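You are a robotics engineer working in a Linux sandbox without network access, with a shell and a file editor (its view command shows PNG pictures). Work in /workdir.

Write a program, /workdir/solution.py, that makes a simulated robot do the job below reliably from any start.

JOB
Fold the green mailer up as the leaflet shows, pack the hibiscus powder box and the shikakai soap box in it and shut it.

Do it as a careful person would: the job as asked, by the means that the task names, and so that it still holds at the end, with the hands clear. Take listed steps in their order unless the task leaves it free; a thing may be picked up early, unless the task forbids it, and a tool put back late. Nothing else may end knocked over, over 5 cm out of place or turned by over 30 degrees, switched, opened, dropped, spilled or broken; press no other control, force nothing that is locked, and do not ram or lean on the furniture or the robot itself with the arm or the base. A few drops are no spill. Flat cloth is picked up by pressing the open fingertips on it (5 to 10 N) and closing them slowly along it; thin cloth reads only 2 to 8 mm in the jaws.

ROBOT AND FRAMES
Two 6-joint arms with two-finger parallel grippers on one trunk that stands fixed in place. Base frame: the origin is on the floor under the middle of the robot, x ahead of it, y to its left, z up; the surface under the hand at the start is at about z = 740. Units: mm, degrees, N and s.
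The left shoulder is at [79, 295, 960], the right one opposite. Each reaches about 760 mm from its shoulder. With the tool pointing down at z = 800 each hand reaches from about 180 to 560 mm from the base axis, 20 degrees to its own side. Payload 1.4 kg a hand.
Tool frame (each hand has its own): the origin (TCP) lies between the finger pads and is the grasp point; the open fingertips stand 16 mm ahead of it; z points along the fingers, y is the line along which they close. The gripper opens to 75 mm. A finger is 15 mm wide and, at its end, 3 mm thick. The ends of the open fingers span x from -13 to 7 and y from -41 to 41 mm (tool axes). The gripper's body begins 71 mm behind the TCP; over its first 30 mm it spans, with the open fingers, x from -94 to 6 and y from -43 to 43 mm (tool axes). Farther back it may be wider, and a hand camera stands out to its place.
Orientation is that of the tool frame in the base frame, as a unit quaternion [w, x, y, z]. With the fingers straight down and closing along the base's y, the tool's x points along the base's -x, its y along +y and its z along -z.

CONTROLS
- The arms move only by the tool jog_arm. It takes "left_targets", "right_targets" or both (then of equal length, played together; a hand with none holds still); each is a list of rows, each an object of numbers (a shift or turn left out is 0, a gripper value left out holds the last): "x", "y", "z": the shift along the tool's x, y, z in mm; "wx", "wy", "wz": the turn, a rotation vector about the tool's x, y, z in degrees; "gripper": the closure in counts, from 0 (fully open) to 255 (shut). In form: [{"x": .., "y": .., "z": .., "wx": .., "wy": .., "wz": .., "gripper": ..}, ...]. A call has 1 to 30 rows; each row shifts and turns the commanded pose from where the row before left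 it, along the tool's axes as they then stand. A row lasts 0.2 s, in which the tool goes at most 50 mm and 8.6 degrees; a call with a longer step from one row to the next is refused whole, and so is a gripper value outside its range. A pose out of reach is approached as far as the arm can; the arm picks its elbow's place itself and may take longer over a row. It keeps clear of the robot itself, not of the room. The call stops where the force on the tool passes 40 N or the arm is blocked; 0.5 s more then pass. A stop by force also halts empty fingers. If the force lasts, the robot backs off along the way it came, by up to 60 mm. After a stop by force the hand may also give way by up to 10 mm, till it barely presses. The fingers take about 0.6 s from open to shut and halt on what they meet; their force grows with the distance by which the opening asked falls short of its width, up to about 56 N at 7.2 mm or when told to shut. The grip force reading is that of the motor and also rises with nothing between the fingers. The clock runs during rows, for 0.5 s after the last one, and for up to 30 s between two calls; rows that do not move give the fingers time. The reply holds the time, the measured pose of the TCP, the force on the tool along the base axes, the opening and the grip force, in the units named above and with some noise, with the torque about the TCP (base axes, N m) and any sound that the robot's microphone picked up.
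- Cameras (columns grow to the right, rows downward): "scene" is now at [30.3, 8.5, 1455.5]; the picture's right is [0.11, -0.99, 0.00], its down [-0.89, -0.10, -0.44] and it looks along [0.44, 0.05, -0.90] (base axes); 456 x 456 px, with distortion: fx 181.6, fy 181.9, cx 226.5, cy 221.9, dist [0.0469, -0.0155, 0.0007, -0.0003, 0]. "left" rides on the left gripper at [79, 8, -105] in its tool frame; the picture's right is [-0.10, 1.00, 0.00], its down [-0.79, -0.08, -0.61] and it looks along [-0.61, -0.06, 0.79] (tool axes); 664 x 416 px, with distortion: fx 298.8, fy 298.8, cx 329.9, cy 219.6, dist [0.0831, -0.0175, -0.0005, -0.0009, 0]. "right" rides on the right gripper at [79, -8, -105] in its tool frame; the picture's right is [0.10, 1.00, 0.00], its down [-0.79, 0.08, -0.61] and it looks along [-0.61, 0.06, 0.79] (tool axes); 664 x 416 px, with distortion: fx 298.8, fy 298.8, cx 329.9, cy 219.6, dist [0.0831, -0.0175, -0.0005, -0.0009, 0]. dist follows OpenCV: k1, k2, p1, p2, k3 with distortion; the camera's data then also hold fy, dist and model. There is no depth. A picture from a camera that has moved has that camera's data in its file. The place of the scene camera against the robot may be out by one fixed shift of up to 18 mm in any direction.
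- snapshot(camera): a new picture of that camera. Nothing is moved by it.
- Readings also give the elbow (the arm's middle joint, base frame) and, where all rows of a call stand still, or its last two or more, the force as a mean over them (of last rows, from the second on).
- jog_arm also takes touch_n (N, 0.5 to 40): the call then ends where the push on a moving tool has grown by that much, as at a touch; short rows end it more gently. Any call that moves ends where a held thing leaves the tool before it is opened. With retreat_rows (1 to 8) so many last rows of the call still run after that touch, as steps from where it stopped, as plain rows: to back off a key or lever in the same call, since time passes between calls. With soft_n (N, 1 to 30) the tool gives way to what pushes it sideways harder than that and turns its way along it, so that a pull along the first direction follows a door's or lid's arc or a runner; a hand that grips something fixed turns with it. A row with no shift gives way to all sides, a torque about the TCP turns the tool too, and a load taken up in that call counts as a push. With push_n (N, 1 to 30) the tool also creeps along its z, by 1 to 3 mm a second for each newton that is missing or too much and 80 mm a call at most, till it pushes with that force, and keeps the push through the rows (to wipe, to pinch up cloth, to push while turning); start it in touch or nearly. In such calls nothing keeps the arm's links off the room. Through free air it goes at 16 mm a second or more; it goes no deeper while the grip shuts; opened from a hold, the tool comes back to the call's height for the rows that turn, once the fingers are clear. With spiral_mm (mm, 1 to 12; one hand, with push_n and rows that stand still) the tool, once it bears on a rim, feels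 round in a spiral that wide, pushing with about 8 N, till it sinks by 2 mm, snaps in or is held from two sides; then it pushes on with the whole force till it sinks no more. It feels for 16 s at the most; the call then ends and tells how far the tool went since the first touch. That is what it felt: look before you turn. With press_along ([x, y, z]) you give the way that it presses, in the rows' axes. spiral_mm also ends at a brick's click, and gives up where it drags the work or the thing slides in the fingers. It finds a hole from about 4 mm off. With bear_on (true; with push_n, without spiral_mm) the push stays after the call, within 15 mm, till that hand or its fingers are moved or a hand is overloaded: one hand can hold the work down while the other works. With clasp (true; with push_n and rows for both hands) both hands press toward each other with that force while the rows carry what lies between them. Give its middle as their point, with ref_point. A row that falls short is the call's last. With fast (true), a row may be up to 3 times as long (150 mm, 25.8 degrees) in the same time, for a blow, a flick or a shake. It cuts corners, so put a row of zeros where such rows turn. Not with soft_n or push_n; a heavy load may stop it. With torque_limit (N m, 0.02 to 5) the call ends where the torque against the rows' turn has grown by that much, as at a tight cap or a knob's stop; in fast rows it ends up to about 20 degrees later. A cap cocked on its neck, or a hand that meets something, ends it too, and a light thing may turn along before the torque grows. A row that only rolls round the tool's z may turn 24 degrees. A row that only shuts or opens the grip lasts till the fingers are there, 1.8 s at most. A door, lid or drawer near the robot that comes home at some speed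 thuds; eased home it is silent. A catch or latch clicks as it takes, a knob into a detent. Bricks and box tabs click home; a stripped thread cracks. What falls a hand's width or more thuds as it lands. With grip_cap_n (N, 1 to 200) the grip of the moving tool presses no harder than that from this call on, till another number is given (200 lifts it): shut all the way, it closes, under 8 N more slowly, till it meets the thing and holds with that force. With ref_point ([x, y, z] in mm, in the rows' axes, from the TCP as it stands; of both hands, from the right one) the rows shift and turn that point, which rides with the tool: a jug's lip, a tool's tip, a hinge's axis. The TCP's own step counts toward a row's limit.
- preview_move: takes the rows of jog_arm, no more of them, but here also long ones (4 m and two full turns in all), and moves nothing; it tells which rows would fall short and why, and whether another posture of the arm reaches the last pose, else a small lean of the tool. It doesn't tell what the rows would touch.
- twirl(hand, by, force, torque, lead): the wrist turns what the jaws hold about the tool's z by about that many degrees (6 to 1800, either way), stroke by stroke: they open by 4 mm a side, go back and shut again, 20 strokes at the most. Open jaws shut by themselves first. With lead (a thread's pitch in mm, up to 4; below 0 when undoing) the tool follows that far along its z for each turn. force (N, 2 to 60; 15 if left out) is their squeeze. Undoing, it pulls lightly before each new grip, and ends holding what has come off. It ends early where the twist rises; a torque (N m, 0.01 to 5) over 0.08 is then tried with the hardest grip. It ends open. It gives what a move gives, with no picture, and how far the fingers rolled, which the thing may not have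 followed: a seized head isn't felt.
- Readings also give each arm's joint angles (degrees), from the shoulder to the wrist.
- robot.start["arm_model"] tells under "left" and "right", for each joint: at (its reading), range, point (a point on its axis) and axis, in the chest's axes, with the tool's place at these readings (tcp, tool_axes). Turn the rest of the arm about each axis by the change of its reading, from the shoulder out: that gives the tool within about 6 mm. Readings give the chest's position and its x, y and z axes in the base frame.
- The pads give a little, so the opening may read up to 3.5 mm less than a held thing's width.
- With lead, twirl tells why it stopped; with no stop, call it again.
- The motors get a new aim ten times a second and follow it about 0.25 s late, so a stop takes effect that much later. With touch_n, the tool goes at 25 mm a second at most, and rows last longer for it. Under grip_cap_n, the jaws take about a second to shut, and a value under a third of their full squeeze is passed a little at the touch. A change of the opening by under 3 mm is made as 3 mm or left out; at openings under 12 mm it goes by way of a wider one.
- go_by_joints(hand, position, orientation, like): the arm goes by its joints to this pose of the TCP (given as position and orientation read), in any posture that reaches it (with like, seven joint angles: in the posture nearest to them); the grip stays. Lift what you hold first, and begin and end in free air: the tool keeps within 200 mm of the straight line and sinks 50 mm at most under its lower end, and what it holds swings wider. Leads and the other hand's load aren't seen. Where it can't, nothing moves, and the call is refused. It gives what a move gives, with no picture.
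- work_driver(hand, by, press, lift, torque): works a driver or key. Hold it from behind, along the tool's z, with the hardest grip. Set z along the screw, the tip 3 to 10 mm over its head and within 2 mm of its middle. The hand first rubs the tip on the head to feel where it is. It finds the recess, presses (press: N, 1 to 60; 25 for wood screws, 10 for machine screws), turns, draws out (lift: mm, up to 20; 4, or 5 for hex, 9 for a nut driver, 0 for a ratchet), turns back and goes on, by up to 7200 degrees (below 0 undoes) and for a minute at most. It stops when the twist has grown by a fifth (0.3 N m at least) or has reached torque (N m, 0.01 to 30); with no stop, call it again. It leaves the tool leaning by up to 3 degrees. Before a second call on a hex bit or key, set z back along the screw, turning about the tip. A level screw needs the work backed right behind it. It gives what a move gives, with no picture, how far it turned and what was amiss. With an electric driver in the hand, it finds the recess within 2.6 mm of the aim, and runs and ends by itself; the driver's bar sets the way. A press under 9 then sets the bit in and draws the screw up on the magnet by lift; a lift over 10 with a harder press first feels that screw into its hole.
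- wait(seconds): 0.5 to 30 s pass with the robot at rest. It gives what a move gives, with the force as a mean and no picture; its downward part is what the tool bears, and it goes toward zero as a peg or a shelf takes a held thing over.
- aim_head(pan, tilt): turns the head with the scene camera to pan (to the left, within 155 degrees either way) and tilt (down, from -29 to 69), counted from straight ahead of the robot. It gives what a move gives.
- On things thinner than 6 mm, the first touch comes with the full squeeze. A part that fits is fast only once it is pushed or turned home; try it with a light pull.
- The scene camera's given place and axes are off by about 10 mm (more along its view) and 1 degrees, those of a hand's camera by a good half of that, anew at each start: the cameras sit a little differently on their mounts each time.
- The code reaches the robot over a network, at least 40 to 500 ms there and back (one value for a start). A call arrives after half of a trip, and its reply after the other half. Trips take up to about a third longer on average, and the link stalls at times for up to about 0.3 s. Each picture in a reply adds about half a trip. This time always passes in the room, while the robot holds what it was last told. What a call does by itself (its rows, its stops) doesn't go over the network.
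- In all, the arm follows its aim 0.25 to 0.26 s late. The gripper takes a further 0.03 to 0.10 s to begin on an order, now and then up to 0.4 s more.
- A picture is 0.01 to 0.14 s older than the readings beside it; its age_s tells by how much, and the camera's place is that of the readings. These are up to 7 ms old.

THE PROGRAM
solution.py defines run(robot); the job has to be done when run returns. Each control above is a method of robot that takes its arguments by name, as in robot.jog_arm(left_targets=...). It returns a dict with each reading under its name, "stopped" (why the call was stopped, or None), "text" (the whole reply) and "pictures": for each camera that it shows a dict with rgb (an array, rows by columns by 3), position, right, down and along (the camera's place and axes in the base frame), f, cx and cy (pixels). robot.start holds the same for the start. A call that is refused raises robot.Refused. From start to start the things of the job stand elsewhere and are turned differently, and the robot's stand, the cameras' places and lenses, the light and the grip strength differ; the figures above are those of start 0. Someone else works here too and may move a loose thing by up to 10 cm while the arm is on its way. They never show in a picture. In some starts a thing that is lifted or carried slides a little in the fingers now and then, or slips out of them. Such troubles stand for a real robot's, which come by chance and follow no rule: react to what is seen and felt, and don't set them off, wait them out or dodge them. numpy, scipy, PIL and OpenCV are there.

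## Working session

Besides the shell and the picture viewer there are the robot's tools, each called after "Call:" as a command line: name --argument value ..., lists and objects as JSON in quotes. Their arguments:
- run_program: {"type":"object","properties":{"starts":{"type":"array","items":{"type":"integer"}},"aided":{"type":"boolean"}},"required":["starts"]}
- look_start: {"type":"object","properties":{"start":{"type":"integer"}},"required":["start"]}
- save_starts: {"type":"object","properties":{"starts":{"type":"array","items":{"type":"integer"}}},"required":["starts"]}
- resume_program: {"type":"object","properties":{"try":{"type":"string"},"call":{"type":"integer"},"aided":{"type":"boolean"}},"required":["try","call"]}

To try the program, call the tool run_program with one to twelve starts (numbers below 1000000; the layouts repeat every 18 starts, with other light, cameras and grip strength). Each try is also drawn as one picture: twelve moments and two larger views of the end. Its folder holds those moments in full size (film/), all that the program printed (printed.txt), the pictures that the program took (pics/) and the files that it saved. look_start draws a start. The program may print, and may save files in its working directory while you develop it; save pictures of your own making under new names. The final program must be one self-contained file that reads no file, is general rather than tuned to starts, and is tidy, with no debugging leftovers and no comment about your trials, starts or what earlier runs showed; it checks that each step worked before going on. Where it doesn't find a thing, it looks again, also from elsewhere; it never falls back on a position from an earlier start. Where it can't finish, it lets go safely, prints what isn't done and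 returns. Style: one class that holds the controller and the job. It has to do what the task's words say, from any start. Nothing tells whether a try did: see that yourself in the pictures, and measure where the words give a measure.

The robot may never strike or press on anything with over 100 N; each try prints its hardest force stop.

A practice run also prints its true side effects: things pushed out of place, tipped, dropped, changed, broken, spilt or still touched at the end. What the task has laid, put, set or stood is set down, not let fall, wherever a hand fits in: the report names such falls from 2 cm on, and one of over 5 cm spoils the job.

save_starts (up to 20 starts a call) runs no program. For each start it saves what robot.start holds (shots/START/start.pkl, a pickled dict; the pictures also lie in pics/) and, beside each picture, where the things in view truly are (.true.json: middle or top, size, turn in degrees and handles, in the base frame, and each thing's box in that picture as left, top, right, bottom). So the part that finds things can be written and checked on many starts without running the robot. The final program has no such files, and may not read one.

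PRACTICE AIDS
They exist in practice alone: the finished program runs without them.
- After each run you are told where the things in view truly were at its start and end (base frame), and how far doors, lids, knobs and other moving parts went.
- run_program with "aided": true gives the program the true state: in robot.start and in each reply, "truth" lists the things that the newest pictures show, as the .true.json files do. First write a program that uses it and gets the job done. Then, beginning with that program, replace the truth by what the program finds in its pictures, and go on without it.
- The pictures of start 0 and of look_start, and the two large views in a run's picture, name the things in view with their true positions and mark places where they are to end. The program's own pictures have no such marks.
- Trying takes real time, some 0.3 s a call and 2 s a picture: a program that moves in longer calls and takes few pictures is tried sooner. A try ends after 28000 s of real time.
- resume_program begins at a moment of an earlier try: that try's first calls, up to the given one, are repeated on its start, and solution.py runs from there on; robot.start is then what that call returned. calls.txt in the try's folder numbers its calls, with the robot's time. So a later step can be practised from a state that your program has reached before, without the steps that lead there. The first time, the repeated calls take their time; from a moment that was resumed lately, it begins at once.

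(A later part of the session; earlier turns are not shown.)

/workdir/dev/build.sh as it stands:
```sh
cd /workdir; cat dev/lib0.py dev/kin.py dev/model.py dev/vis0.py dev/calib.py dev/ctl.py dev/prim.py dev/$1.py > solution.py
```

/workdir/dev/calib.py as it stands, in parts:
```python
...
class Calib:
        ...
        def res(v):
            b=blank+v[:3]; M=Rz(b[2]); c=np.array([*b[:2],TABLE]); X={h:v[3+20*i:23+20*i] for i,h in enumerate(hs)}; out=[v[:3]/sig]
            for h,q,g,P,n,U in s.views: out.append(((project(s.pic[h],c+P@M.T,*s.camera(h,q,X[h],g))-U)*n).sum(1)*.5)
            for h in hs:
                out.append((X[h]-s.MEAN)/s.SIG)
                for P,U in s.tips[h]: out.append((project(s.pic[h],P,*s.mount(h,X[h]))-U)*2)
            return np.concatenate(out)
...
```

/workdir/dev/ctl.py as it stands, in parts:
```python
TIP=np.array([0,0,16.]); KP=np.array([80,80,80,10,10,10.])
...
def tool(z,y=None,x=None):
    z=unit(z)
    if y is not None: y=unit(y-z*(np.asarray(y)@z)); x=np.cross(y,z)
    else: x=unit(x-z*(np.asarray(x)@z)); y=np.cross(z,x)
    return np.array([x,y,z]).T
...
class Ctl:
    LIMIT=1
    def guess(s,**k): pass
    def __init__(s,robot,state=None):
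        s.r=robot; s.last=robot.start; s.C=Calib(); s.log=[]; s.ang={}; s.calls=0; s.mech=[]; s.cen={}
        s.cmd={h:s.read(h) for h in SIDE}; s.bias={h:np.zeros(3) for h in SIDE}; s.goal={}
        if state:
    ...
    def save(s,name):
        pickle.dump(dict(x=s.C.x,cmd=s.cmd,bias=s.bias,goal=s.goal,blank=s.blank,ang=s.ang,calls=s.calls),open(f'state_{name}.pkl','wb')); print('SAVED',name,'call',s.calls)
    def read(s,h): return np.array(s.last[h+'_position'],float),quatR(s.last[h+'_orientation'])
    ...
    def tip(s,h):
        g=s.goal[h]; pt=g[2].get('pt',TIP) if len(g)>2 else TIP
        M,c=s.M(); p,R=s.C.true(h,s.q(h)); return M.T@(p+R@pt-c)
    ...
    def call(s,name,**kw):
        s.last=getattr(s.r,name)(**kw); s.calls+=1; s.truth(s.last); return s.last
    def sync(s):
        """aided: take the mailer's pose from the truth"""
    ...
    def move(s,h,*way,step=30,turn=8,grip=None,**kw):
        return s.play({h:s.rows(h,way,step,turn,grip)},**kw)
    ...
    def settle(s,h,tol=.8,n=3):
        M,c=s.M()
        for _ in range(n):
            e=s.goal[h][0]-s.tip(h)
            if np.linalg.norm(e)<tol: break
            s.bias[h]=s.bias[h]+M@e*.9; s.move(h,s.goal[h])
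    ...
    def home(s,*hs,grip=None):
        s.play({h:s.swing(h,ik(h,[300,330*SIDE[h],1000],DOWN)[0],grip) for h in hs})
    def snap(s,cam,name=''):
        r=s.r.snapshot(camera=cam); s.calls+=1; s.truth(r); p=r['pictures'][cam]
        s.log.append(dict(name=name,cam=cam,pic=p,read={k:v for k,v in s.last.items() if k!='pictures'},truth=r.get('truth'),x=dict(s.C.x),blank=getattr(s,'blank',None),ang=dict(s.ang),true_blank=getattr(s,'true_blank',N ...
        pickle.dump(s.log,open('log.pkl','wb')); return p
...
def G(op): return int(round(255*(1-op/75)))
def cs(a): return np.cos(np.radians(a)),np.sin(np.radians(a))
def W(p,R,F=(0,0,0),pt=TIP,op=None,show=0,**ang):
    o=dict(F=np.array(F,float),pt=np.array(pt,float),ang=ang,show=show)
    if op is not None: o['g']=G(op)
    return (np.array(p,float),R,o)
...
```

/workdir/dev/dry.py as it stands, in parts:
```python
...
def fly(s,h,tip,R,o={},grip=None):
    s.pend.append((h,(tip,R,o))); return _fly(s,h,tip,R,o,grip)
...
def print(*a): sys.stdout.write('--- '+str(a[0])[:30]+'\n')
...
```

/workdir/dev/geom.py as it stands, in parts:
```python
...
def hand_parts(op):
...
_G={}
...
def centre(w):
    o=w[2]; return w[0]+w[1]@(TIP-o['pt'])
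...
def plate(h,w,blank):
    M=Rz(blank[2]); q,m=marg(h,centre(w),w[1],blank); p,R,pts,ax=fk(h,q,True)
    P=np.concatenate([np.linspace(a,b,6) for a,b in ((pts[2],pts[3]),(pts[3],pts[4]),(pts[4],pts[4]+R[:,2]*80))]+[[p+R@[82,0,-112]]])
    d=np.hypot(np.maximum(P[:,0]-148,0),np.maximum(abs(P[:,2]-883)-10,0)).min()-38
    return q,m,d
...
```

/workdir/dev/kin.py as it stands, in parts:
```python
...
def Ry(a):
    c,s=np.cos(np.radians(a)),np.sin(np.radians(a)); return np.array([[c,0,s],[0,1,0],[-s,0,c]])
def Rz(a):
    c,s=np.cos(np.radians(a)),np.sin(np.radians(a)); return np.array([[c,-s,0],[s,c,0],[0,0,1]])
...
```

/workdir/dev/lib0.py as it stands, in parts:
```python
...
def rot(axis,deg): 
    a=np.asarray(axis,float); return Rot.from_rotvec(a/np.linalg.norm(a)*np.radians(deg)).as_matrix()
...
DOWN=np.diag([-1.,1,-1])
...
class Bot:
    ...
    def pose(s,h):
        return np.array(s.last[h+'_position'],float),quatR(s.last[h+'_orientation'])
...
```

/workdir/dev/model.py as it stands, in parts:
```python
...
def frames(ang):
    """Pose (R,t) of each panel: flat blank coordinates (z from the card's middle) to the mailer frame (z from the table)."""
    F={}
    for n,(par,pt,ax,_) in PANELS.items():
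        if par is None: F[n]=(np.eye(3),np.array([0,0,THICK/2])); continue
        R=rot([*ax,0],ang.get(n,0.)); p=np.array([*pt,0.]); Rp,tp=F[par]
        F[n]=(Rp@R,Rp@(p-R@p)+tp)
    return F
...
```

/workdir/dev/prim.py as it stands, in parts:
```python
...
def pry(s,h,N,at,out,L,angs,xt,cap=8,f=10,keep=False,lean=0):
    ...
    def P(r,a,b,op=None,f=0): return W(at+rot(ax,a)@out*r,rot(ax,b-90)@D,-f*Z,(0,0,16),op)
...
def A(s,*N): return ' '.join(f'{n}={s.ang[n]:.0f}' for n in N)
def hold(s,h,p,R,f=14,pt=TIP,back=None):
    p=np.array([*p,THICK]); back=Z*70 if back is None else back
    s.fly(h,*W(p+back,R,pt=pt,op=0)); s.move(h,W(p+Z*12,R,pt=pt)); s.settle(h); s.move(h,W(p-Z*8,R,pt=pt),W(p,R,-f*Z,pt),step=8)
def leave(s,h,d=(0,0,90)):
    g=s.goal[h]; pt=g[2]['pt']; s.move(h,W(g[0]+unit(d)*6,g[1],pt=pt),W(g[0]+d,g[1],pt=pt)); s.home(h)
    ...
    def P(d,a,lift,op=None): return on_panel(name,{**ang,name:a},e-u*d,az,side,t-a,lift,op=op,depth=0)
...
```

```bash
cd /workdir; cat dev/dry.py dev/geom.py dev/mont.py dev/crop.py; cat dev/vis0.py dev/calib.py
```

```text
"""dry run of an experiment: python3 dry.py eN [x y yaw]"""
import sys
exec(open('/workdir/dev/geom.py').read()); exec(open('/workdir/dev/prim.py').read()); exec(open(f'/workdir/dev/{sys.argv[1]}.py').read())
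class Mock:
    start=None
def _init(s,robot,state=None):
    s.C=Calib(); s.log=[]; s.calls=0; s.mech=[]; s.bias={h:np.zeros(3) for h in SIDE}; s.dry=True
    S=pickle.load(open(f'/workdir/runs/{state[0]}/state_{state[1]}.pkl','rb')); s.C.x=S['x']; s.cmd=S['cmd']; s.goal=S['goal']; s.blank=S['blank']; s.ang=S['ang']
    if len(sys.argv)>4: s.blank=np.array(sys.argv[2:5],float)
    s.op={h:0 for h in SIDE}; s.true_blank=(0,)*5; s.pend=[]; s.pose={}; s.shots=[]; Mock.s=s
    s.last={'time':0,**{h+k:v for h in SIDE for k,v in (('_opening',50),('_gripper_force',9),('_wrist_force',np.zeros(3)))}}
def _hand(s,h):
    M,c=s.M(); p,R=s.C.true(h,ik(h,*s.cmd[h])[0]); return placed(M.T@(p+R@TIP-c),M.T@R,s.op[h])
_rows=Ctl.rows
def rows(s,h,way,*a):
    s.pend+=[(h,w) for w in way]; return _rows(s,h,way,*a)
def play(s,paths,**kw):
    for h,v in paths.items():
        s.cmd[h]=v[-1][:2]; g=[r[2] for r in v if r[2] is not None]
        if not s.pend and len(v)>6: s.pose[h]=None
        if not s.pend and g: s.op[h]=round((255-g[-1])*75/255)
    for h,w in s.pend:
        o=w[2]; s.ang.update(o.get('ang',{}))
        if 'g' in o: s.op[h]=round((255-o['g'])*75/255)
        A=hand(w,s.op[h]); q,m,d=plate(h,w,s.blank); oh='left' if h=='right' else 'right'; other=_hand(s,oh); c=clear_hands(A,other)[0]
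        if s.pose.get(oh): other=hand(s.pose[oh],s.op[oh]); c=min(c,clear_hands(A,other)[0])
        s.pose[h]=w
        if o.get('show'): s.shots.append((dict(s.ang),[A,other]))
        f=lambda D:' '.join(f'{k}:{v[0]}({v[1]})' for k,v in D.items() if v[0]<(8 if v[1][0]!='f' else -3 if v[1][-1]=='0' else 0))
        line=f"{h[0]} {np.round(w[0]).astype(int)} m{m:.0f}"+(f' PLATE{d:.0f}' if d<25 else '')+(f' HANDS{c:.0f}' if c<25 else '')+' '+f(clear_mailer(A,s.ang)); o2=f(clear_mailer(other,s.ang))
        if m<8 or len(line.split('] ')[1].split())>1 or o2 or os.environ.get('V'): sys.stdout.write(line+(' || '+o2 if o2 else '')+(f' q{np.round(q).astype(int)}' if m<8 else '')+'\n')
    s.pend=[]
    for h in paths: s.last[h+'_opening']=s.op[h]
    return True
_fly=Ctl.fly
def fly(s,h,tip,R,o={},grip=None):
    s.pend.append((h,(tip,R,o))); return _fly(s,h,tip,R,o,grip)
Ctl.__init__=_init; Ctl.rows=rows; Ctl.play=play; Ctl.fly=fly; Ctl.LIMIT=-1e9
Ctl.read=lambda s,h:s.cmd[h]
for k in ('snap','sync','settle','save','call'): setattr(Ctl,k,lambda s,*a,**k:None)
Ctl.guess=lambda s,**k:s.ang.update(k)
def place(s,goal,*a,**k):
    if len(sys.argv)<5: s.blank=np.array(goal,float)
def print(*a): sys.stdout.write('--- '+str(a[0])[:30]+'\n')
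run(None)
if Mock.s.shots: draw(Mock.s.shots)
"""offline helper: hand shapes, clearances, drawings (mailer frame)"""
for _f in ('lib0','kin','model','vis0','calib','ctl'): exec(open(f'/workdir/dev/{_f}.py').read())
from scipy.spatial import ConvexHull
def box(x,y,z): return np.array([[a,b,c] for a in x for b in y for c in z],float)
def hand_parts(op):
    P={}
    sec=[(16,-6,3),(-13,-29,7),(-42,-56,18),(-59,-82,26),(-65,-88,26)]
    for sg in (1,-1):
        for i,(a,b) in enumerate(zip(sec,sec[1:])):
            P[f'f{sg:+d}_{i}']=np.array([[x,sg*(op/2+y),z] for z,x0,t in (a,b) for x in (x0,6) for y in (0,t)],float)
    P['body']=box((-94,6),(-43,43),(-101,-65))
    P['motor']=np.array([[-44+32*np.cos(a),32*np.sin(a),z] for a in np.arange(8)*np.pi/4 for z in (-101,-200)])
    P['cam']=box((60,105),(-30,30),(-135,-90)); P['strut']=box((-12,70),(-15,15),(-135,-115))
    return P
def sample(V,step=6):
    H=ConvexHull(V); E={tuple(sorted((t[i],t[(i+1)%3]))) for t in H.simplices for i in range(3)}
    return np.concatenate([np.linspace(V[a],V[b],int(np.linalg.norm(V[a]-V[b])/step)+2) for a,b in E]),H.equations
_C={}
def placed(tip,R,op):
    if op not in _C: _C[op]={n:(V,*sample(V)) for n,V in hand_parts(op).items()}
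    p=np.asarray(tip,float)-R@TIP; out={}
    for n,(V,S,E) in _C[op].items():
        N=E[:,:3]@R.T; out[n]=(V@R.T+p,S@R.T+p,np.c_[N,E[:,3]-N@p])
    return out
def dist(S,E): return (S@E[:,:3].T+E[:,3]).max(1).min()
def clear_hands(A,B):
    return min((min(dist(a[1],b[2]),dist(b[1],a[2])),n,m) for n,a in A.items() for m,b in B.items())
_G={}
for _n,_v in PANELS.items():
    _p=np.array(_v[3],'f4'); _g=[(x,y,0) for x in np.arange(_p[:,0].min(),_p[:,0].max(),5) for y in np.arange(_p[:,1].min(),_p[:,1].max(),5) if cv2.pointPolygonTest(_p,(float(x),float(y)),False)>0]
    _e=np.concatenate([np.linspace([*a,0],[*b,0],int(np.linalg.norm(a-b)/2)+2) for a,b in zip(_p,np.roll(_p,-1,0))]); _G[_n]=np.r_[_g,_e]
def clear_mailer(A,ang,lim=12):
    F=frames(ang); out={}
    for n,G in _G.items():
        S=G@F[n][0].T+F[n][1]; d,k=min((dist(S,a[2]),k) for k,a in A.items())
        if d-1.35<lim: out[n]=(round(d-1.35),k)
    z,k=min((a[0][:,2].min(),k) for k,a in A.items())
    if z<lim: out['table']=(round(z),k)
    return out
def draw(scenes,file='/workdir/pics/a.png',sc=.8):
    rows=[]
    for ang,hands in scenes:
        F=frames(ang); ims=[]
        for V,o in ((np.array([X,-Y]),(250,260)),(np.array([X,-Z]),(250,330)),(np.array([Y,-Z]),(230,330))):
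            im=np.full((int(430*sc),int(500*sc),3),255,'u1'); f=lambda P:np.round((P@V.T+o)*sc*4).astype('i4')
            for n,v in PANELS.items(): cv2.polylines(im,[f(np.array([[*p,0] for p in v[3]])@F[n][0].T+F[n][1])],True,(0,130,0),1,cv2.LINE_AA,2)
            for A,c in zip(hands,((200,0,0),(0,0,200))):
                for a in A.values(): cv2.polylines(im,[cv2.convexHull(f(a[0]))],True,c,1,cv2.LINE_AA,2)
            ims.append(im)
        rows.append(np.hstack(ims))
    Image.fromarray(np.vstack(rows)).save(file)
def marg(h,tip,R,blank):
    M=Rz(blank[2]); return ik(h,np.array([*blank[:2],TABLE])+M@(np.asarray(tip,float)-R@TIP),M@R)
def padpose(pad,R,op,side):
    """fingertip centre when the finger on the given side (a direction) has its pad tip at pad"""
    return np.asarray(pad,float)-R[:,1]*np.sign(R[:,1]@side)*op/2
def centre(w):
    o=w[2]; return w[0]+w[1]@(TIP-o['pt'])
def hand(w,op=None):
    op=round((255-w[2]['g'])*75/255) if op is None else op
    return placed(centre(w),w[1],op)
def plate(h,w,blank):
    M=Rz(blank[2]); q,m=marg(h,centre(w),w[1],blank); p,R,pts,ax=fk(h,q,True)
    P=np.concatenate([np.linspace(a,b,6) for a,b in ((pts[2],pts[3]),(pts[3],pts[4]),(pts[4],pts[4]+R[:,2]*80))]+[[p+R@[82,0,-112]]])
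    d=np.hypot(np.maximum(P[:,0]-148,0),np.maximum(abs(P[:,2]-883)-10,0)).min()-38
    return q,m,d
def report(h,ws,angs,blank,other=None,lim=10):
    for w,ang in zip(ws,angs):
        A=hand(w); q,m,d=plate(h,w,blank)
        print(np.round(w[0]).astype(int),'m %.0f pl %.0f'%(m,d),np.round(q).astype(int),clear_mailer(A,ang,lim),('| hands %.0f %s %s'%clear_hands(A,hand(other)),clear_mailer(hand(other),ang,lim)) if other else '')
import sys,glob
from PIL import Image
# usage: mont.py cols scale files...
cols=int(sys.argv[1]);sc=float(sys.argv[2]);f=sys.argv[3:]
ims=[Image.open(x).convert('RGB') for x in f]
ims=[i.rotate(180) if i.size==(664,416) else i for i in ims]
w=int(max(i.size[0] for i in ims)*sc);h=int(max(i.size[1] for i in ims)*sc)
W=Image.new('RGB',(w*cols,h*((len(f)+cols-1)//cols)))
from PIL import ImageDraw
for i,x in enumerate(ims):
    W.paste(x.resize((int(x.size[0]*sc),int(x.size[1]*sc)),Image.LANCZOS),(w*(i%cols),h*(i//cols)))
    ImageDraw.Draw(W).text((w*(i%cols)+3,h*(i//cols)+3),f[i].split('/')[-1],fill=(255,255,0))
W.save('/workdir/pics/a.png')
import sys
from PIL import Image,ImageDraw
# usage: crop.py cols scale x0 y0 x1 y1 files (after turning hand pictures upright)
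cols=int(sys.argv[1]);sc=float(sys.argv[2]);box=tuple(map(int,sys.argv[3:7]));f=sys.argv[7:]
w,h=int((box[2]-box[0])*sc),int((box[3]-box[1])*sc)
W=Image.new('RGB',(w*cols,h*((len(f)+cols-1)//cols)))
for i,x in enumerate(f):
    im=Image.open(x).convert('RGB'); im=im.rotate(180) if im.size==(664,416) else im
    W.paste(im.crop(box).resize((w,h),Image.LANCZOS).point(lambda v:int(255*(v/255)**.75)),(w*(i%cols),h*(i//cols))); ImageDraw.Draw(W).text((w*(i%cols)+3,h*(i//cols)+3),x.split('/')[-1],fill=(255,255,0))
W.save('/workdir/pics/a.png')
def cam_R(p): return np.array([p['right'],p['down'],p['along']],float).T
def project(p,P,R=None,t=None):
    R=cam_R(p) if R is None else R; t=p['position'] if t is None else t
    c=(np.asarray(P,float)-t)@R; z=np.maximum(c[...,2],1e-3)
    x=c[...,0]/z;y=c[...,1]/z;k1,k2,p1,p2,k3=p['dist'];r2=np.minimum(x*x+y*y,4.0)
    f=1+r2*(k1+r2*(k2+r2*k3))
    return np.stack([p['f']*(x*f+2*p1*x*y+p2*(r2+2*x*x))+p['cx'],p['fy']*(y*f+p1*(r2+2*y*y)+2*p2*x*y)+p['cy']],-1)
def ortho(p,c,M,box,sc,R=None,t=None):
    xs=np.arange(box[0],box[1],1/sc);ys=np.arange(box[3],box[2],-1/sc)
    gx,gy=np.meshgrid(xs,ys);P=c+np.stack([gx,gy,0*gx],-1)@M.T
    uv=project(p,P,R,t).astype('f4')
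    return cv2.remap(p['rgb'],uv[...,0],uv[...,1],cv2.INTER_CUBIC)
from scipy.optimize import least_squares
from scipy.ndimage import map_coordinates,gaussian_filter
def greenness(p):
    im=cv2.GaussianBlur(p['rgb'].astype('f4'),(0,0),.7); return (im[...,1]-im[...,0])/(im.sum(-1)+20)
def orth(R):
    u,_,v=np.linalg.svd(R); return u@v
PO,NO=outline_samples()
def edge_obs(p,g,R,t,w):
    """outline of the flat blank: camera pose (R,t) in the mailer frame; returns points, tangents, pixels"""
    P=PO.copy(); P[:,2]=np.where(((t-P)*NO).sum(1)>0,0,THICK); T=np.cross(NO,Z)
    a=project(p,P,R,t); d=project(p,P+T,R,t)-a; d/=np.linalg.norm(d,axis=1)[:,None]+1e-9
    n=np.stack([d[:,1],-d[:,0]],1); n*=np.sign(((project(p,P+NO,R,t)-a)*n).sum(1))[:,None]
    s=np.arange(-w-4,w+4.01,.5); uv=a[:,None]+n[:,None]*s[None,:,None]
    q=map_coordinates(g,[uv[...,1],uv[...,0]],order=1,cval=np.nan)
    ok=~np.isnan(q).any(1)&((P-t)@R[:,2]>30); q=np.nan_to_num(q)
    k=np.argmax((q[:,:-6]-q[:,6:])[:,5:-5],1)+8; i=np.arange(len(P))
    hi,lo=q[i,k-7],q[i,k+7]; ok&=(hi>.08)&(lo<-.045)
    mid=(hi+lo)/2; win=q[i[:,None],k[:,None]+np.arange(-5,6)]
    off=s[k]+.5*(np.clip((win-lo[:,None])/(hi-lo+1e-6)[:,None],0,1).sum(1)-5.5)
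    return P[ok],n[ok],(a+n*off[:,None])[ok]
def fit_flat(p,R,t,ws=(30,20,12,6,4,3)):
    g=greenness(p); R0,t0=R,t; x=np.zeros(6)
    for w in ws:
        P,n,U=edge_obs(p,g,R,t,w)
        def res(x): return np.r_[((project(p,P,Rot.from_rotvec(x[:3]/200).as_matrix()@R0,t0+x[3:])-U)*n).sum(1),x*.03*(1+w/3)]
        r=least_squares(res,x,loss='cauchy',f_scale=max(.6,w/4)); x=r.x
        R,t=Rot.from_rotvec(x[:3]/200).as_matrix()@R0,t0+x[3:]
    return R,t,(P,n,U,r.fun[:-6])
MOUNT_T={h:np.array([79.2,7.85*s,-104.7]) for h,s in SIDE.items()}
MOUNT_R={h:orth(np.array([[-.0976*s,-.7865,-.6099],[.9952,-.0771*s,-.0598*s],[0,-.6128,.7902]])) for h,s in SIDE.items()}
def gravity_moments(h,q):
    p,R,pts,ax=fk(h,q,True)
    loads=[((pts[1]+pts[2])/2,1.2,1),((pts[2]+pts[3])/2,1.0,2),((pts[3]+pts[4])/2,.4,3),(pts[4],.4,4),(p+R@[-36,0,-90],.7,5)]
    piv=pts+[pts[4]]
    return np.array([sum(m*9.81e-3*np.cross(c-piv[j],-Z)@ax[j] for c,m,k in loads if k>=j) for j in range(6)])
APEX=np.array([5.5,38.6,16.])
def find_tips(p,h):
    """Pixels of the two open fingertips in a hand camera's picture."""
    g=greenness(p); lum=cv2.GaussianBlur(p['rgb'].astype('f4').mean(-1),(0,0),.7); out={}
    for sg in (1,-1):
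        tip,body=project(p,np.array([APEX*[1,sg,1],[-8,43*sg,-30]]),MOUNT_R[h],MOUNT_T[h]); u,v=body.astype(int)
        g0=np.median(g[v-6:v+7,u-6:u+7]); l0=np.median(lum[v-6:v+7,u-6:u+7])
        x0,y0=int(tip[0])-70,int(tip[1])-45
        big=lambda a: cv2.resize(a[y0:y0+150,x0:x0+140],None,fx=4,fy=4,interpolation=cv2.INTER_LINEAR)
        G=big(g)-g0; m=((G<.075)&(G>-.055)&(big(lum)<2.2*l0+25)).astype('u1')
        m=cv2.morphologyEx(m,cv2.MORPH_OPEN,cv2.getStructuringElement(cv2.MORPH_ELLIPSE,(15,15)))
        n,lab=cv2.connectedComponents(m); k=lab[min((v-y0)*4,599),np.clip((u-x0)*4,0,559)]
        if k==0: continue
        ys,xs=np.nonzero(lab==k); d=unit(tip-body); s=xs*d[0]+ys*d[1]; top=s>s.max()-8
        c=np.array([xs[top].mean(),ys[top].mean()]); c+=d*(s.max()-c@d)
        width=(s>s.max()-60).sum()/16
        if 110<width<260: out[sg]=(c-1.5)/4+[x0,y0]
    return out
class Calib:
    """Per arm: joint offsets 0:6, sag 6:9, base shift 9:12, base tilt 12:14, camera shift 14:17, camera turn 17:20."""
    SIG=np.r_[.5,.6,.6,2.5,2,2.5, .06,.08,.3, 9,6,5, .3,.5, 4,4,4, .3,.3,.3]
    MEAN=np.r_[0,0,0,0,0,0, .03,.03,.25, 0,0,0, 0,0, 0,0,0, 0,0,0]
    def __init__(s):
        s.x={h:s.MEAN.copy() for h in SIDE}; s.views=[]; s.tips={h:[] for h in SIDE}; s.pic={}
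    def true(s,h,q,x=None,g=None):
        x=s.x[h] if x is None else x; g=gravity_moments(h,q) if g is None else g
        p,R=fk(h,q+x[:6]+np.r_[0,x[6:9]*g[1:4],0,0]); b=np.array([60,300.*SIDE[h],960]); T=Rx(x[12])@Ry(x[13])
        return b+x[9:12]+T@(p-b),T@R
    def joints(s,h,p,R):
        x=s.x[h]; b=np.array([60,300.*SIDE[h],960]); T=Rx(x[12])@Ry(x[13])
        q=ik(h,b+T.T@(p-b-x[9:12]),T.T@R)[0]-x[:6]
        return q-np.r_[0,x[6:9]*gravity_moments(h,q)[1:4],0,0]
    def mount(s,h,x=None):
        x=s.x[h] if x is None else x
        return Rot.from_rotvec(np.radians(x[17:20])).as_matrix()@MOUNT_R[h],MOUNT_T[h]+x[14:17]
    def camera(s,h,q,x=None,g=None):
        p,R=s.true(h,q,x,g); C,t=s.mount(h,x); return R@C,p+R@t
    def pic_joints(s,h,p):
        R=orth(cam_R(p))@MOUNT_R[h].T; return ik(h,p['position']-R@MOUNT_T[h],R)[0]
    def add_flat(s,h,p,blank):
        q=s.pic_joints(h,p); R,t=s.camera(h,q); M=Rz(blank[2]); c=np.array([*blank[:2],TABLE]); s.pic[h]=p
        R,t,(P,n,U,e)=fit_flat(p,M.T@R,M.T@(t-c))
        ok=abs(e)<1.2
        if ok.sum()<60 or ok.mean()<.7: return False
        k=max(1,ok.sum()//50); s.views.append((h,q,gravity_moments(h,q),P[ok][::k],n[ok][::k],U[ok][::k])); return True
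    def solve(s,blank,sig=(8,8,2)):
        hs=list(SIDE); blank=np.array(blank,float)
        def res(v):
            b=blank+v[:3]; M=Rz(b[2]); c=np.array([*b[:2],TABLE]); X={h:v[3+20*i:23+20*i] for i,h in enumerate(hs)}; out=[v[:3]/sig]
            for h,q,g,P,n,U in s.views: out.append(((project(s.pic[h],c+P@M.T,*s.camera(h,q,X[h],g))-U)*n).sum(1)*.5)
            for h in hs:
                out.append((X[h]-s.MEAN)/s.SIG)
                for P,U in s.tips[h]: out.append((project(s.pic[h],P,*s.mount(h,X[h]))-U)*2)
            return np.concatenate(out)
        r=least_squares(res,np.r_[0,0,0,s.x['left'],s.x['right']],loss='soft_l1',f_scale=2,x_scale=np.r_[sig,s.SIG,s.SIG],max_nfev=12)
        s.x={h:r.x[3+20*i:23+20*i] for i,h in enumerate(hs)}; s.rms=np.std(r.fun)
        return blank+r.x[:3]
```

View /workdir/runs/035_start13/film.png

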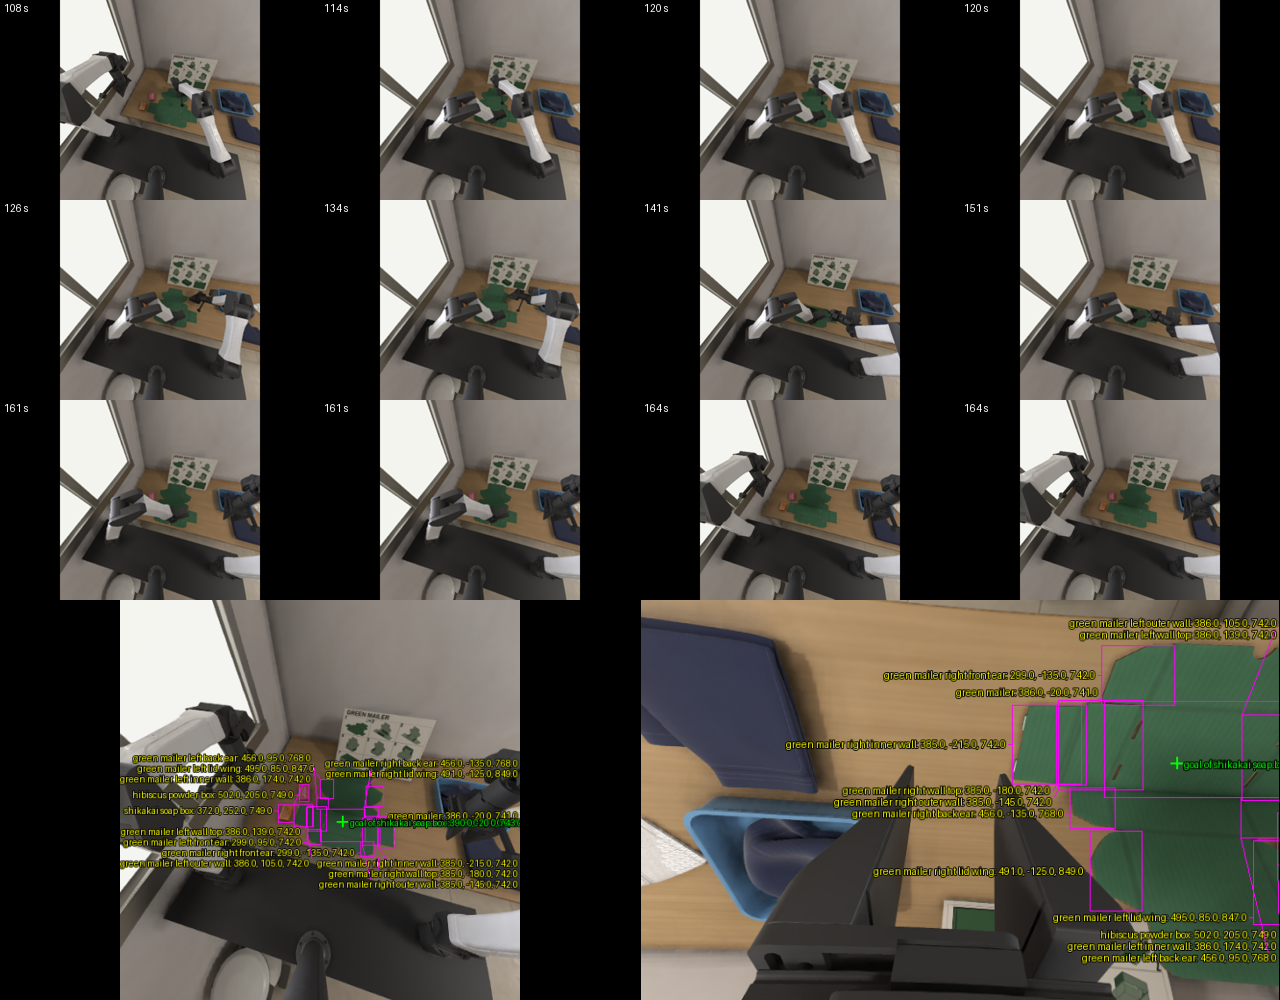

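```bash
cd /workdir; cat >> dev/prim.py <<'EOF'
def lift(s,h,N,at,out,L,angs,xt,t=25,lean=0,op=20,f=4,a0=0):
    ax=np.cross(out,Z); D=tool(-Z,x=xt)@Ry(-lean); sg=np.sign(D[:,1]@out); at=np.array([*at,1.35]); po=np.array([5*np.sign(lean),sg*op/2,16])
    def O(a,d=0,z=0,F=(0,0,0),op=None,t=t,show=0): return W(at+rot(ax,a)@out*(L+d)+Z*z,rot(ax,-t)@D,F,po,op,show,**{N[0]:a})
    def st(): return f"[{' '.join('%.0f'%s.ang[n] for n in N)} {s.tip(h)-s.goal[h][0]}]"
    s.fly(h,*O(0,5,50,op=op)); s.move(h,O(0,5,8,show=1)); s.settle(h); s.move(h,O(0,5,-5),O(0,5,0,-3*Z),step=6); o=[st()]
    s.move(h,O(0,-3,0,-2*Z-f*out),O(0,0,0,-f*out),step=4); o.append(st())
    for aa in angs:
        s.move(h,*[O(a,-max(0,min(a-35,12)),0,-rot(ax,a)@out*f*(a<50),t=t,show=a==aa[-1]) for a in aa],step=6); o.append(st())
    print(N,*o); return O
EOF
cat > dev/e24.py <<'EOF'
def run(robot):
    s=Ctl(robot,('035_start13','back')); h='right'; N=('front',)
    hold(s,'left',(-20,20),tool([.6,0,-.8],x=-X),18); s.snap('scene')
    O=lift(s,h,N,(35,-56.5),-Y,63,((8,),(16,24,32),(45,60,75),(90,105,120)),X,t=15,lean=-25)
    s.snap('scene'); print(s.true_blank)
EOF
cd dev; python3 dry.py e24
```

```text
l [-20  20  -5] m58 table:-9(f+1_0)
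r [  35 -124    9] m33 HANDS20 
r [  35 -124   -4] m35 HANDS18 table:-5(f+1_0)
r [  35 -124    1] m35 HANDS19 
r [  35 -116    1] m34 HANDS14 
r [  35 -120    1] m34 HANDS16 
r [  35 -119   10] m33 HANDS15 
r [  35 -117   19] m32 HANDS17 
r [  35 -114   27] m31 HANDS15 
r [  35 -110   35] m29 HANDS13 
r [ 35 -94  39] m28 HANDS7 
r [ 35 -82  46] m27 HANDS1 front:-4(f+1_0)
r [ 35 -70  51] m26 HANDS-5 
r [ 35 -57  52] m25 HANDS-12 
r [ 35 -43  51] m24 HANDS-16 
r [ 35 -31  46] m25 HANDS-18  || front:5(body)
--- ('front',)
--- (0, 0, 0, 0, 0)
```

```bash
cd /workdir; cat >> dev/geom.py <<'EOF'
from scipy.spatial import cKDTree
def cloud(op,step=9):
    out=[]
    for n,V in hand_parts(op).items():
        H=ConvexHull(V)
        for t in H.simplices:
            a,b,c=V[t]; k=int(max(np.linalg.norm(a-b),np.linalg.norm(a-c),np.linalg.norm(b-c))/(step/3 if n[-1]=='0' else step))+1
            out+=[a+(b-a)*i/k+(c-a)*j/k for i in range(k+1) for j in range(k+1-i)]
    out=np.array(out); sc=np.where(out[:,2:]>-13,step/3,step); return out[np.unique(np.round(np.c_[out/sc,sc]),axis=0,return_index=True)[1]]-TIP
def search_hold(h,ways,blank,xs,ys,op=0,top=6,ts=(0,15,25,35,45)):
    C={}; P=[]; Mq=[]
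    for w,o,ang in ways:
        if o not in C: C[o]=cloud(o)
        P.append(C[o]@w[1].T+centre(w)); F=frames(ang); Mq+=[G@F[n][0].T+F[n][1] for n,G in _G.items() if n!='base']
    Mq=np.unique(np.round(np.concatenate(Mq)/2)*2,axis=0); Mq=Mq[Mq[:,2]>5]
    T=cKDTree(np.concatenate(P)); TM=cKDTree(Mq); c=cloud(op,14); res=[]
    for t in ts:
        for az in (range(0,360,30) if t else [0]):
            for roll in (range(0,360,45) if op==0 else (90,270)):
                ca,sa=cs(az); R=rot([sa,-ca,0],t)@Rz(az+roll)@DOWN; cr=c@R.T
                for x in xs:
                    for y in ys:
                        p=np.array([x,y,2.7]); q,m,pl=plate(h,W(p,R),blank)
                        if m<6 or pl<20: continue
                        d=T.query(cr+p,distance_upper_bound=45)[0].min()
                        if d<8: continue
                        e=TM.query(cr+p,distance_upper_bound=30)[0].min(); res.append((min(d-4,2*e,2*m,40)+.02*min(d,45)+.02*min(e,30)-t*.01,x,y,t,az,roll,d,e,m))
    for r in sorted(res)[::-1][:top]: sys.stdout.write('   hold score %.0f at (%d,%d) t%d az%d roll%d hands %.0f mailer %.0f m %.0f\n'%r)
EOF
cat >> dev/prim.py <<'EOF'
def lean(t,az,roll):
    """fingers pointing t degrees from down toward az; roll: direction of -x_tool counted from az"""
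    c,n=cs(az); return rot([n,-c,0],t)@Rz(az+roll)@DOWN
EOF
python3 - <<'EOF'
import re
p='/workdir/dev/dry.py'; t=open(p).read()
t=t.replace("        s.pose[h]=w\n","        s.pose[h]=w; s.trace.append((w,s.op[h],dict(s.ang)))\n").replace("s.pend=[]; s.pose={}","s.pend=[]; s.trace=[]; s.pose={}")
t=t.replace("def print(*a)","Ctl.mark=lambda s:setattr(s,'trace',[])\nCtl.search=lambda s,h,*a,**k:search_hold(h,s.trace,s.blank,*a,**k)\ndef print(*a)")
open(p,'w').write(t)
p='/workdir/dev/ctl.py'; t=open(p).read()
t=t.replace("    def guess(s,**k): pass\n","    def guess(s,**k): pass\n    def mark(s): pass\n    def search(s,*a,**k): pass\n"); open(p,'w').write(t)
p='/workdir/dev/prim.py'; t=open(p).read()
t=t.replace("def lean(t,az,roll)","def leaning(t,az,roll)"); open(p,'w').write(t)
EOF
cat > dev/e24.py <<'EOF'
def run(robot):
    s=Ctl(robot,('035_start13','back')); h='right'; N=('front',)
    for xt,ln in ((X,-35),(-X,35)):
        s.mark(); O=lift(s,h,N,(40,-56.5),-Y,63,((8,),(16,24,32),(45,60,75),(90,105,120)),xt,t=15,lean=ln)
        s.search('left',(-60,-30,0),(10,30))
EOF
cd dev; time python3 dry.py e24
```

```text
r [  40 -124   -4] m21 table:-5(f+1_0)
r [ 40 -82  46] m13 front:-4(f+1_0)
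--- ('front',)
   hold score 4 at (-60,30) t45 az0 roll180 hands 8 mailer 6 m 7
   hold score 4 at (-30,30) t45 az330 roll180 hands 12 mailer 2 m 29
   hold score 4 at (-60,10) t45 az330 roll90 hands 8 mailer 2 m 27
   hold score 4 at (-30,30) t25 az300 roll45 hands 9 mailer 2 m 7
   hold score 3 at (-60,30) t45 az0 roll90 hands 14 mailer 2 m 46
   hold score 3 at (-60,30) t35 az300 roll225 hands 23 mailer 1 m 7
r [  40 -124   51] m-45  q[ 62  35 103  69 117 163]
r [  40 -124    9] m-45  q[ 62  41 105  61 117 163]
r [  40 -124   -4] m-45 table:-5(f-1_0) q[ 62  43 105  59 117 163]
r [  40 -124    1] m-45  q[ 62  42 105  60 117 163]
r [  40 -116    1] m-44  q[ 60  43 104  60 118 162]
r [  40 -120    1] m-45  q[ 61  43 104  60 118 163]
r [  40 -119   10] m-45  q[ 61  41 104  61 118 163]
r [  40 -117   19] m-44  q[ 61  40 104  63 118 162]
r [  40 -114   27] m-44  q[ 60  39 103  64 118 162]
r [  40 -110   35] m-43  q[ 59  39 102  66 118 161]
r [ 40 -94  39] m-41  q[ 57  39 100  66 119 159]
r [ 40 -82  46] m-39  q[ 56  39  97  68 120 157]
r [ 40 -70  51] m-38  q[ 54  40  95  69 120 156]
r [ 40 -57  52] m-36  q[ 53  41  93  69 121 154]
r [ 40 -43  51] m-34  q[ 51  42  90  69 122 152]
r [ 40 -31  46] m-33  q[ 50  44  88  69 122 151]
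--- ('front',)
   hold score 7 at (-60,30) t45 az0 roll180 hands 11 mailer 6 m 7
   hold score 4 at (-60,10) t45 az330 roll90 hands 18 mailer 2 m 27
   hold score 4 at (-30,30) t45 az330 roll180 hands 20 mailer 2 m 29
   hold score 4 at (-30,30) t25 az300 roll45 hands 13 mailer 2 m 7
   hold score 4 at (-30,30) t15 az300 roll225 hands 12 mailer 2 m 15
   hold score 4 at (0,30) t15 az300 roll225 hands 17 mailer 2 m 12
real	0m2.976s
user	0m3.084s
sys	0m0.092s
```

```bash
cd /workdir/dev; sed -i 's/((X,-35),(-X,35))/((X,35),(X,25))/' e24.py; python3 dry.py e24
```

```text
r [  40 -124   -4] m22 table:-5(f+1_0)
--- ('front',)
   hold score 34 at (-60,30) t25 az0 roll0 hands 37 mailer 18 m 62
   hold score 33 at (-60,30) t35 az0 roll0 hands inf mailer 16 m 58
   hold score 33 at (-60,30) t25 az30 roll0 hands 36 mailer 17 m 70
   hold score 31 at (-60,10) t15 az90 roll0 hands 37 mailer 15 m 60
   hold score 31 at (-60,10) t25 az0 roll0 hands 36 mailer 15 m 64
   hold score 31 at (-60,10) t25 az330 roll0 hands 39 mailer 15 m 31
r [  40 -124   -4] m29 table:-5(f+1_0)
--- ('front',)
   hold score 33 at (-60,30) t35 az0 roll0 hands 39 mailer 16 m 58
   hold score 29 at (-60,30) t35 az0 roll315 hands 36 mailer 14 m 17
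   hold score 27 at (-60,10) t35 az330 roll0 hands 42 mailer 13 m 26
   hold score 26 at (-60,30) t45 az0 roll315 hands inf mailer 13 m 16
   hold score 22 at (-60,30) t25 az30 roll0 hands 25 mailer 17 m 70
   hold score 21 at (-60,10) t25 az330 roll0 hands 24 mailer 15 m 31
```

```bash
cd /workdir; cat > dev/e24.py <<'EOF'
def run(robot):
    s=Ctl(robot,('035_start13','back')); h='right'; N=('front',)
    hold(s,'left',(-45,20),leaning(30,0,0),18); s.snap('scene')
    O=lift(s,h,N,(35,-56.5),-Y,63,((8,),(16,24,32),(45,60,75),(90,105,122)),X,t=15,lean=35)
    s.call('wait',seconds=10); s.snap('scene'); print(s.true_blank,A(s,*N))
    s.move(h,O(100,-12),O(80,-12),O(55,-12),O(55,20,40)); s.home(h); leave(s,'left'); s.snap('scene'); s.sync(); print(A(s,*N),s.blank); s.save('front')
EOF
cd dev; python3 dry.py e24; sh build.sh e24
```

```text
l [-45  20  -5] m63 table:-8(f+1_0)
r [  35 -124   -4] m22 table:-5(f+1_0)
r [ 35 -70  51] m35 HANDS22 
r [ 35 -57  52] m37 HANDS19 
r [ 35 -43  51] m40 HANDS15 
r [ 35 -29  45] m43 HANDS12 
--- ('front',)
--- (0, 0, 0, 0, 0)
r [ 35 -48  52] m39 HANDS16 
r [ 35 -65  52] m36 HANDS22 
--- front=55
```

Call:
resume_program --try "035_start13" --call 93 --aided true

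```text
start 13: the program ran to its end; ended at 214 s after 23 calls; force stops 0; side effects: none; picture: runs/036_start13/film.png
truly, at the start (base frame, mm): green mailer middle [409.0, -35.0, 741.0], turned -80.0 degrees; hibiscus powder box middle [502.0, 205.0, 749.0], turned 17.0 degrees; green mailer inside top [413.0, -35.0, 743.0], turned -80.0 degrees; shikakai soap box middle [372.0, 252.0, 749.0], turned -177.0 degrees; green mailer left inner wall middle [376.0, 156.0, 741.0], turned to 0.0 degrees (shut 90.0, open 0.0); green mailer left wall top middle [382.0, 122.0, 741.0], turned to 0.0 degrees (shut 90.0, open 0.0); green mailer left outer wall middle [388.0, 88.0, 741.0], turned to -0.0 degrees (shut 90.0, open 0.0); green mailer left front ear middle [304.0, 63.0, 741.0], turned to -0.0 degrees (shut 90.0, open 0.0); folded uniform shorts middle [378.0, -617.0, 763.0], turned -90.0 degrees; green mailer left back ear middle [475.0, 93.0, 741.0], turned to 0.0 degrees (shut 90.0, open 0.0); folded uniform shorts middle [366.0, -627.0, 747.0], turned -91.0 degrees; green mailer right inner wall middle [442.0, -227.0, 741.0], turned to 0.0 degrees (shut 90.0, open 0.0); green mailer left lid wing middle [563.0, 98.0, 741.0], turned to 0.0 degrees (shut 90.0, open 0.0); green mailer front wall middle [323.0, -50.0, 741.0], turned to 0.0 degrees (shut 90.0, open 0.0); green mailer right front ear middle [343.0, -163.0, 741.0], turned to -0.0 degrees (shut 90.0, open 0.0); green mailer right wall top middle [436.0, -193.0, 741.0], turned to 0.0 degrees (shut 90.0, open 0.0)
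truly, at the end (base frame, mm): green mailer middle [386.0, -21.0, 741.0], turned -90.0 degrees; hibiscus powder box middle [502.0, 205.0, 749.0], turned 17.0 degrees; green mailer inside top [390.0, -21.0, 743.0], turned -90.0 degrees; shikakai soap box middle [372.0, 252.0, 749.0], turned -177.0 degrees; green mailer right inner wall middle [386.0, -215.0, 742.0], turned to -0.0 degrees (shut 90.0, open 0.0); green mailer right wall top middle [386.0, -181.0, 742.0], turned to -0.0 degrees (shut 90.0, open 0.0); green mailer left inner wall middle [386.0, 173.0, 742.0], turned to 0.1 degrees (shut 90.0, open 0.0); green mailer right lid wing middle [492.0, -125.0, 849.0], turned to 12.1 degrees (shut 90.0, open 0.0); green mailer right front ear middle [299.0, -136.0, 742.0], turned to 0.0 degrees (shut 90.0, open 0.0); green mailer right outer wall middle [386.0, -146.0, 742.0], turned to 0.1 degrees (shut 90.0, open 0.0); green mailer left wall top middle [386.0, 139.0, 742.0], turned to -0.1 degrees (shut 90.0, open 0.0); green mailer right back ear middle [456.0, -136.0, 768.0], turned to 0.2 degrees (shut 90.0, open 0.0); green mailer left lid wing middle [496.0, 85.0, 847.0], turned to 0.1 degrees (shut 90.0, open 0.0); green mailer left front ear middle [299.0, 94.0, 742.0], turned to 0.0 degrees (shut 90.0, open 0.0); green mailer left outer wall middle [386.0, 104.0, 742.0], turned to 0.1 degrees (shut 90.0, open 0.0); green mailer left back ear middle [456.0, 94.0, 768.0], turned to 0.1 degrees (shut 90.0, open 0.0)
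truly, parts that move: green mailer left inner wall turns from 90 (shut) to 0 (open) degrees: 0 at the start, 0 to 0.1 on the way, 0.1 at the end; green mailer left wall top turns from 90 (shut) to 0 (open) degrees: 0 at the start, -0.1 to 0 on the way, -0.1 at the end; green mailer left outer wall turns from 90 (shut) to 0 (open) degrees: -0 at the start, -0 to 0.1 on the way, 0.1 at the end; green mailer left front ear turns from 90 (shut) to 0 (open) degrees: -0 at the start, -0 to -0 on the way, 0 at the end; green mailer left back ear turns from 90 (shut) to 0 (open) degrees: 0 at the start, 0 to 0.1 on the way, 0.1 at the end; green mailer right inner wall turns from 90 (shut) to 0 (open) degrees: 0 at the start, 0 to 0 on the way, -0 at the end; green mailer left lid wing turns from 90 (shut) to 0 (open) degrees: 0 at the start, 0 to 0.1 on the way, 0.1 at the end; green mailer front wall turns from 90 (shut) to 0 (open) degrees: 0 at the start, 0 to 4.1 on the way, 0.7 at the end
('front',) [0 [ 0.   0.2 -0.1]] [0 [1.1 2.5 0.6]] [4 [ 1.5  1.9 -3.3]] [1 [ 1.9 12.5 -0.9]] [1 [ 0.6 -0.3 -0.1]] [1 [ 0.7 -2.5 -1.4]]
(386.0, -21.0, 741.0, -90.0, 0) front=1
front=1 [386.  -20.7 -90. ]
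SAVED front call 116
```

```bash
cd /workdir; python3 - <<'EOF'
p='/workdir/dev/prim.py'; t=open(p).read()
i=t.index('def lift('); j=t.index('def leaning')
t=t[:i]+'''def lift(s,h,N,at,out,L,angs,xt,t=25,lean=0,op=20,f=2):
    ax=np.cross(out,Z); D=tool(-Z,x=xt)@Ry(-lean); sg=np.sign(D[:,1]@out); at=np.array([*at,1.35]); po=np.array([5*np.sign(lean),sg*op/2,16])
    def O(a,d=0,z=0,F=(0,0,0),op=None,t=t,show=0): return W(at+rot(ax,a)@out*(L+d)+Z*z,rot(ax,-t)@D,F,po,op,show,**{N[0]:a})
    def st(): return f"[{' '.join('%.0f'%s.ang[n] for n in N)} {s.tip(h)-s.goal[h][0]}]"
    s.fly(h,*O(0,6,50,op=op)); s.move(h,O(0,6,8,show=1)); s.settle(h); s.move(h,O(0,6,-5),O(0,6,0,-2*Z),step=6); o=[st()]
    s.move(h,O(0,-3,0,-2*Z-f*out),step=4); o.append(st())
    for aa in angs:
        s.move(h,*[O(a,-min(3+a*.25,14),0,-rot(ax,a)@out*f*(a<30),t=t,show=a==aa[-1]) for a in aa],step=6); o.append(st())
    print(N,*o); return O
'''+t[j:]
open(p,'w').write(t)
EOF
cat > dev/e24.py <<'EOF'
def run(robot):
    s=Ctl(robot,('035_start13','back')); h='right'; N=('front',)
    pry(s,h,N,(35,-56.5),-Y,63,(15,32),X,lean=25)
    hold(s,'left',(-55,20),leaning(30,0,0),18); s.snap('scene')
    O=lift(s,h,N,(35,-56.5),-Y,63,((8,),(16,24,32),(45,60,75),(90,105,122)),X,t=20,lean=30)
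    s.call('wait',seconds=10); s.snap('scene'); print(s.true_blank,A(s,*N))
    s.move(h,O(100,-12),O(80,-12),O(55,-12),O(55,20,40)); s.home(h); leave(s,'left'); s.snap('scene'); s.sync(); print(A(s,*N),s.blank); s.save('front')
EOF
cd dev; python3 dry.py e24; sh build.sh e24
```

```text
r [  35 -124   -4] m41 table:-5(f+1_0)
--- ('front',)
l [-55  20  73] m57 HANDS4 
l [-55  20  15] m63 HANDS-3 
l [-55  20  -5] m63 HANDS4 table:-8(f+1_0)
l [-55  20   3] m63 HANDS1 
r [  35 -126   -4] m23 PLATE23 table:-5(f+1_0)
r [ 35 -81  44] m32 front:-4(f+1_0)
r [ 35 -69  49] m34 HANDS23 
r [ 35 -57  50] m36 HANDS22 
r [ 35 -44  49] m39 HANDS18 
r [ 35 -31  43] m41 HANDS14 
--- ('front',)
--- (0, 0, 0, 0, 0)
r [ 35 -48  52] m38 HANDS20 
r [ 35 -65  52] m35 HANDS24 
--- front=55
```

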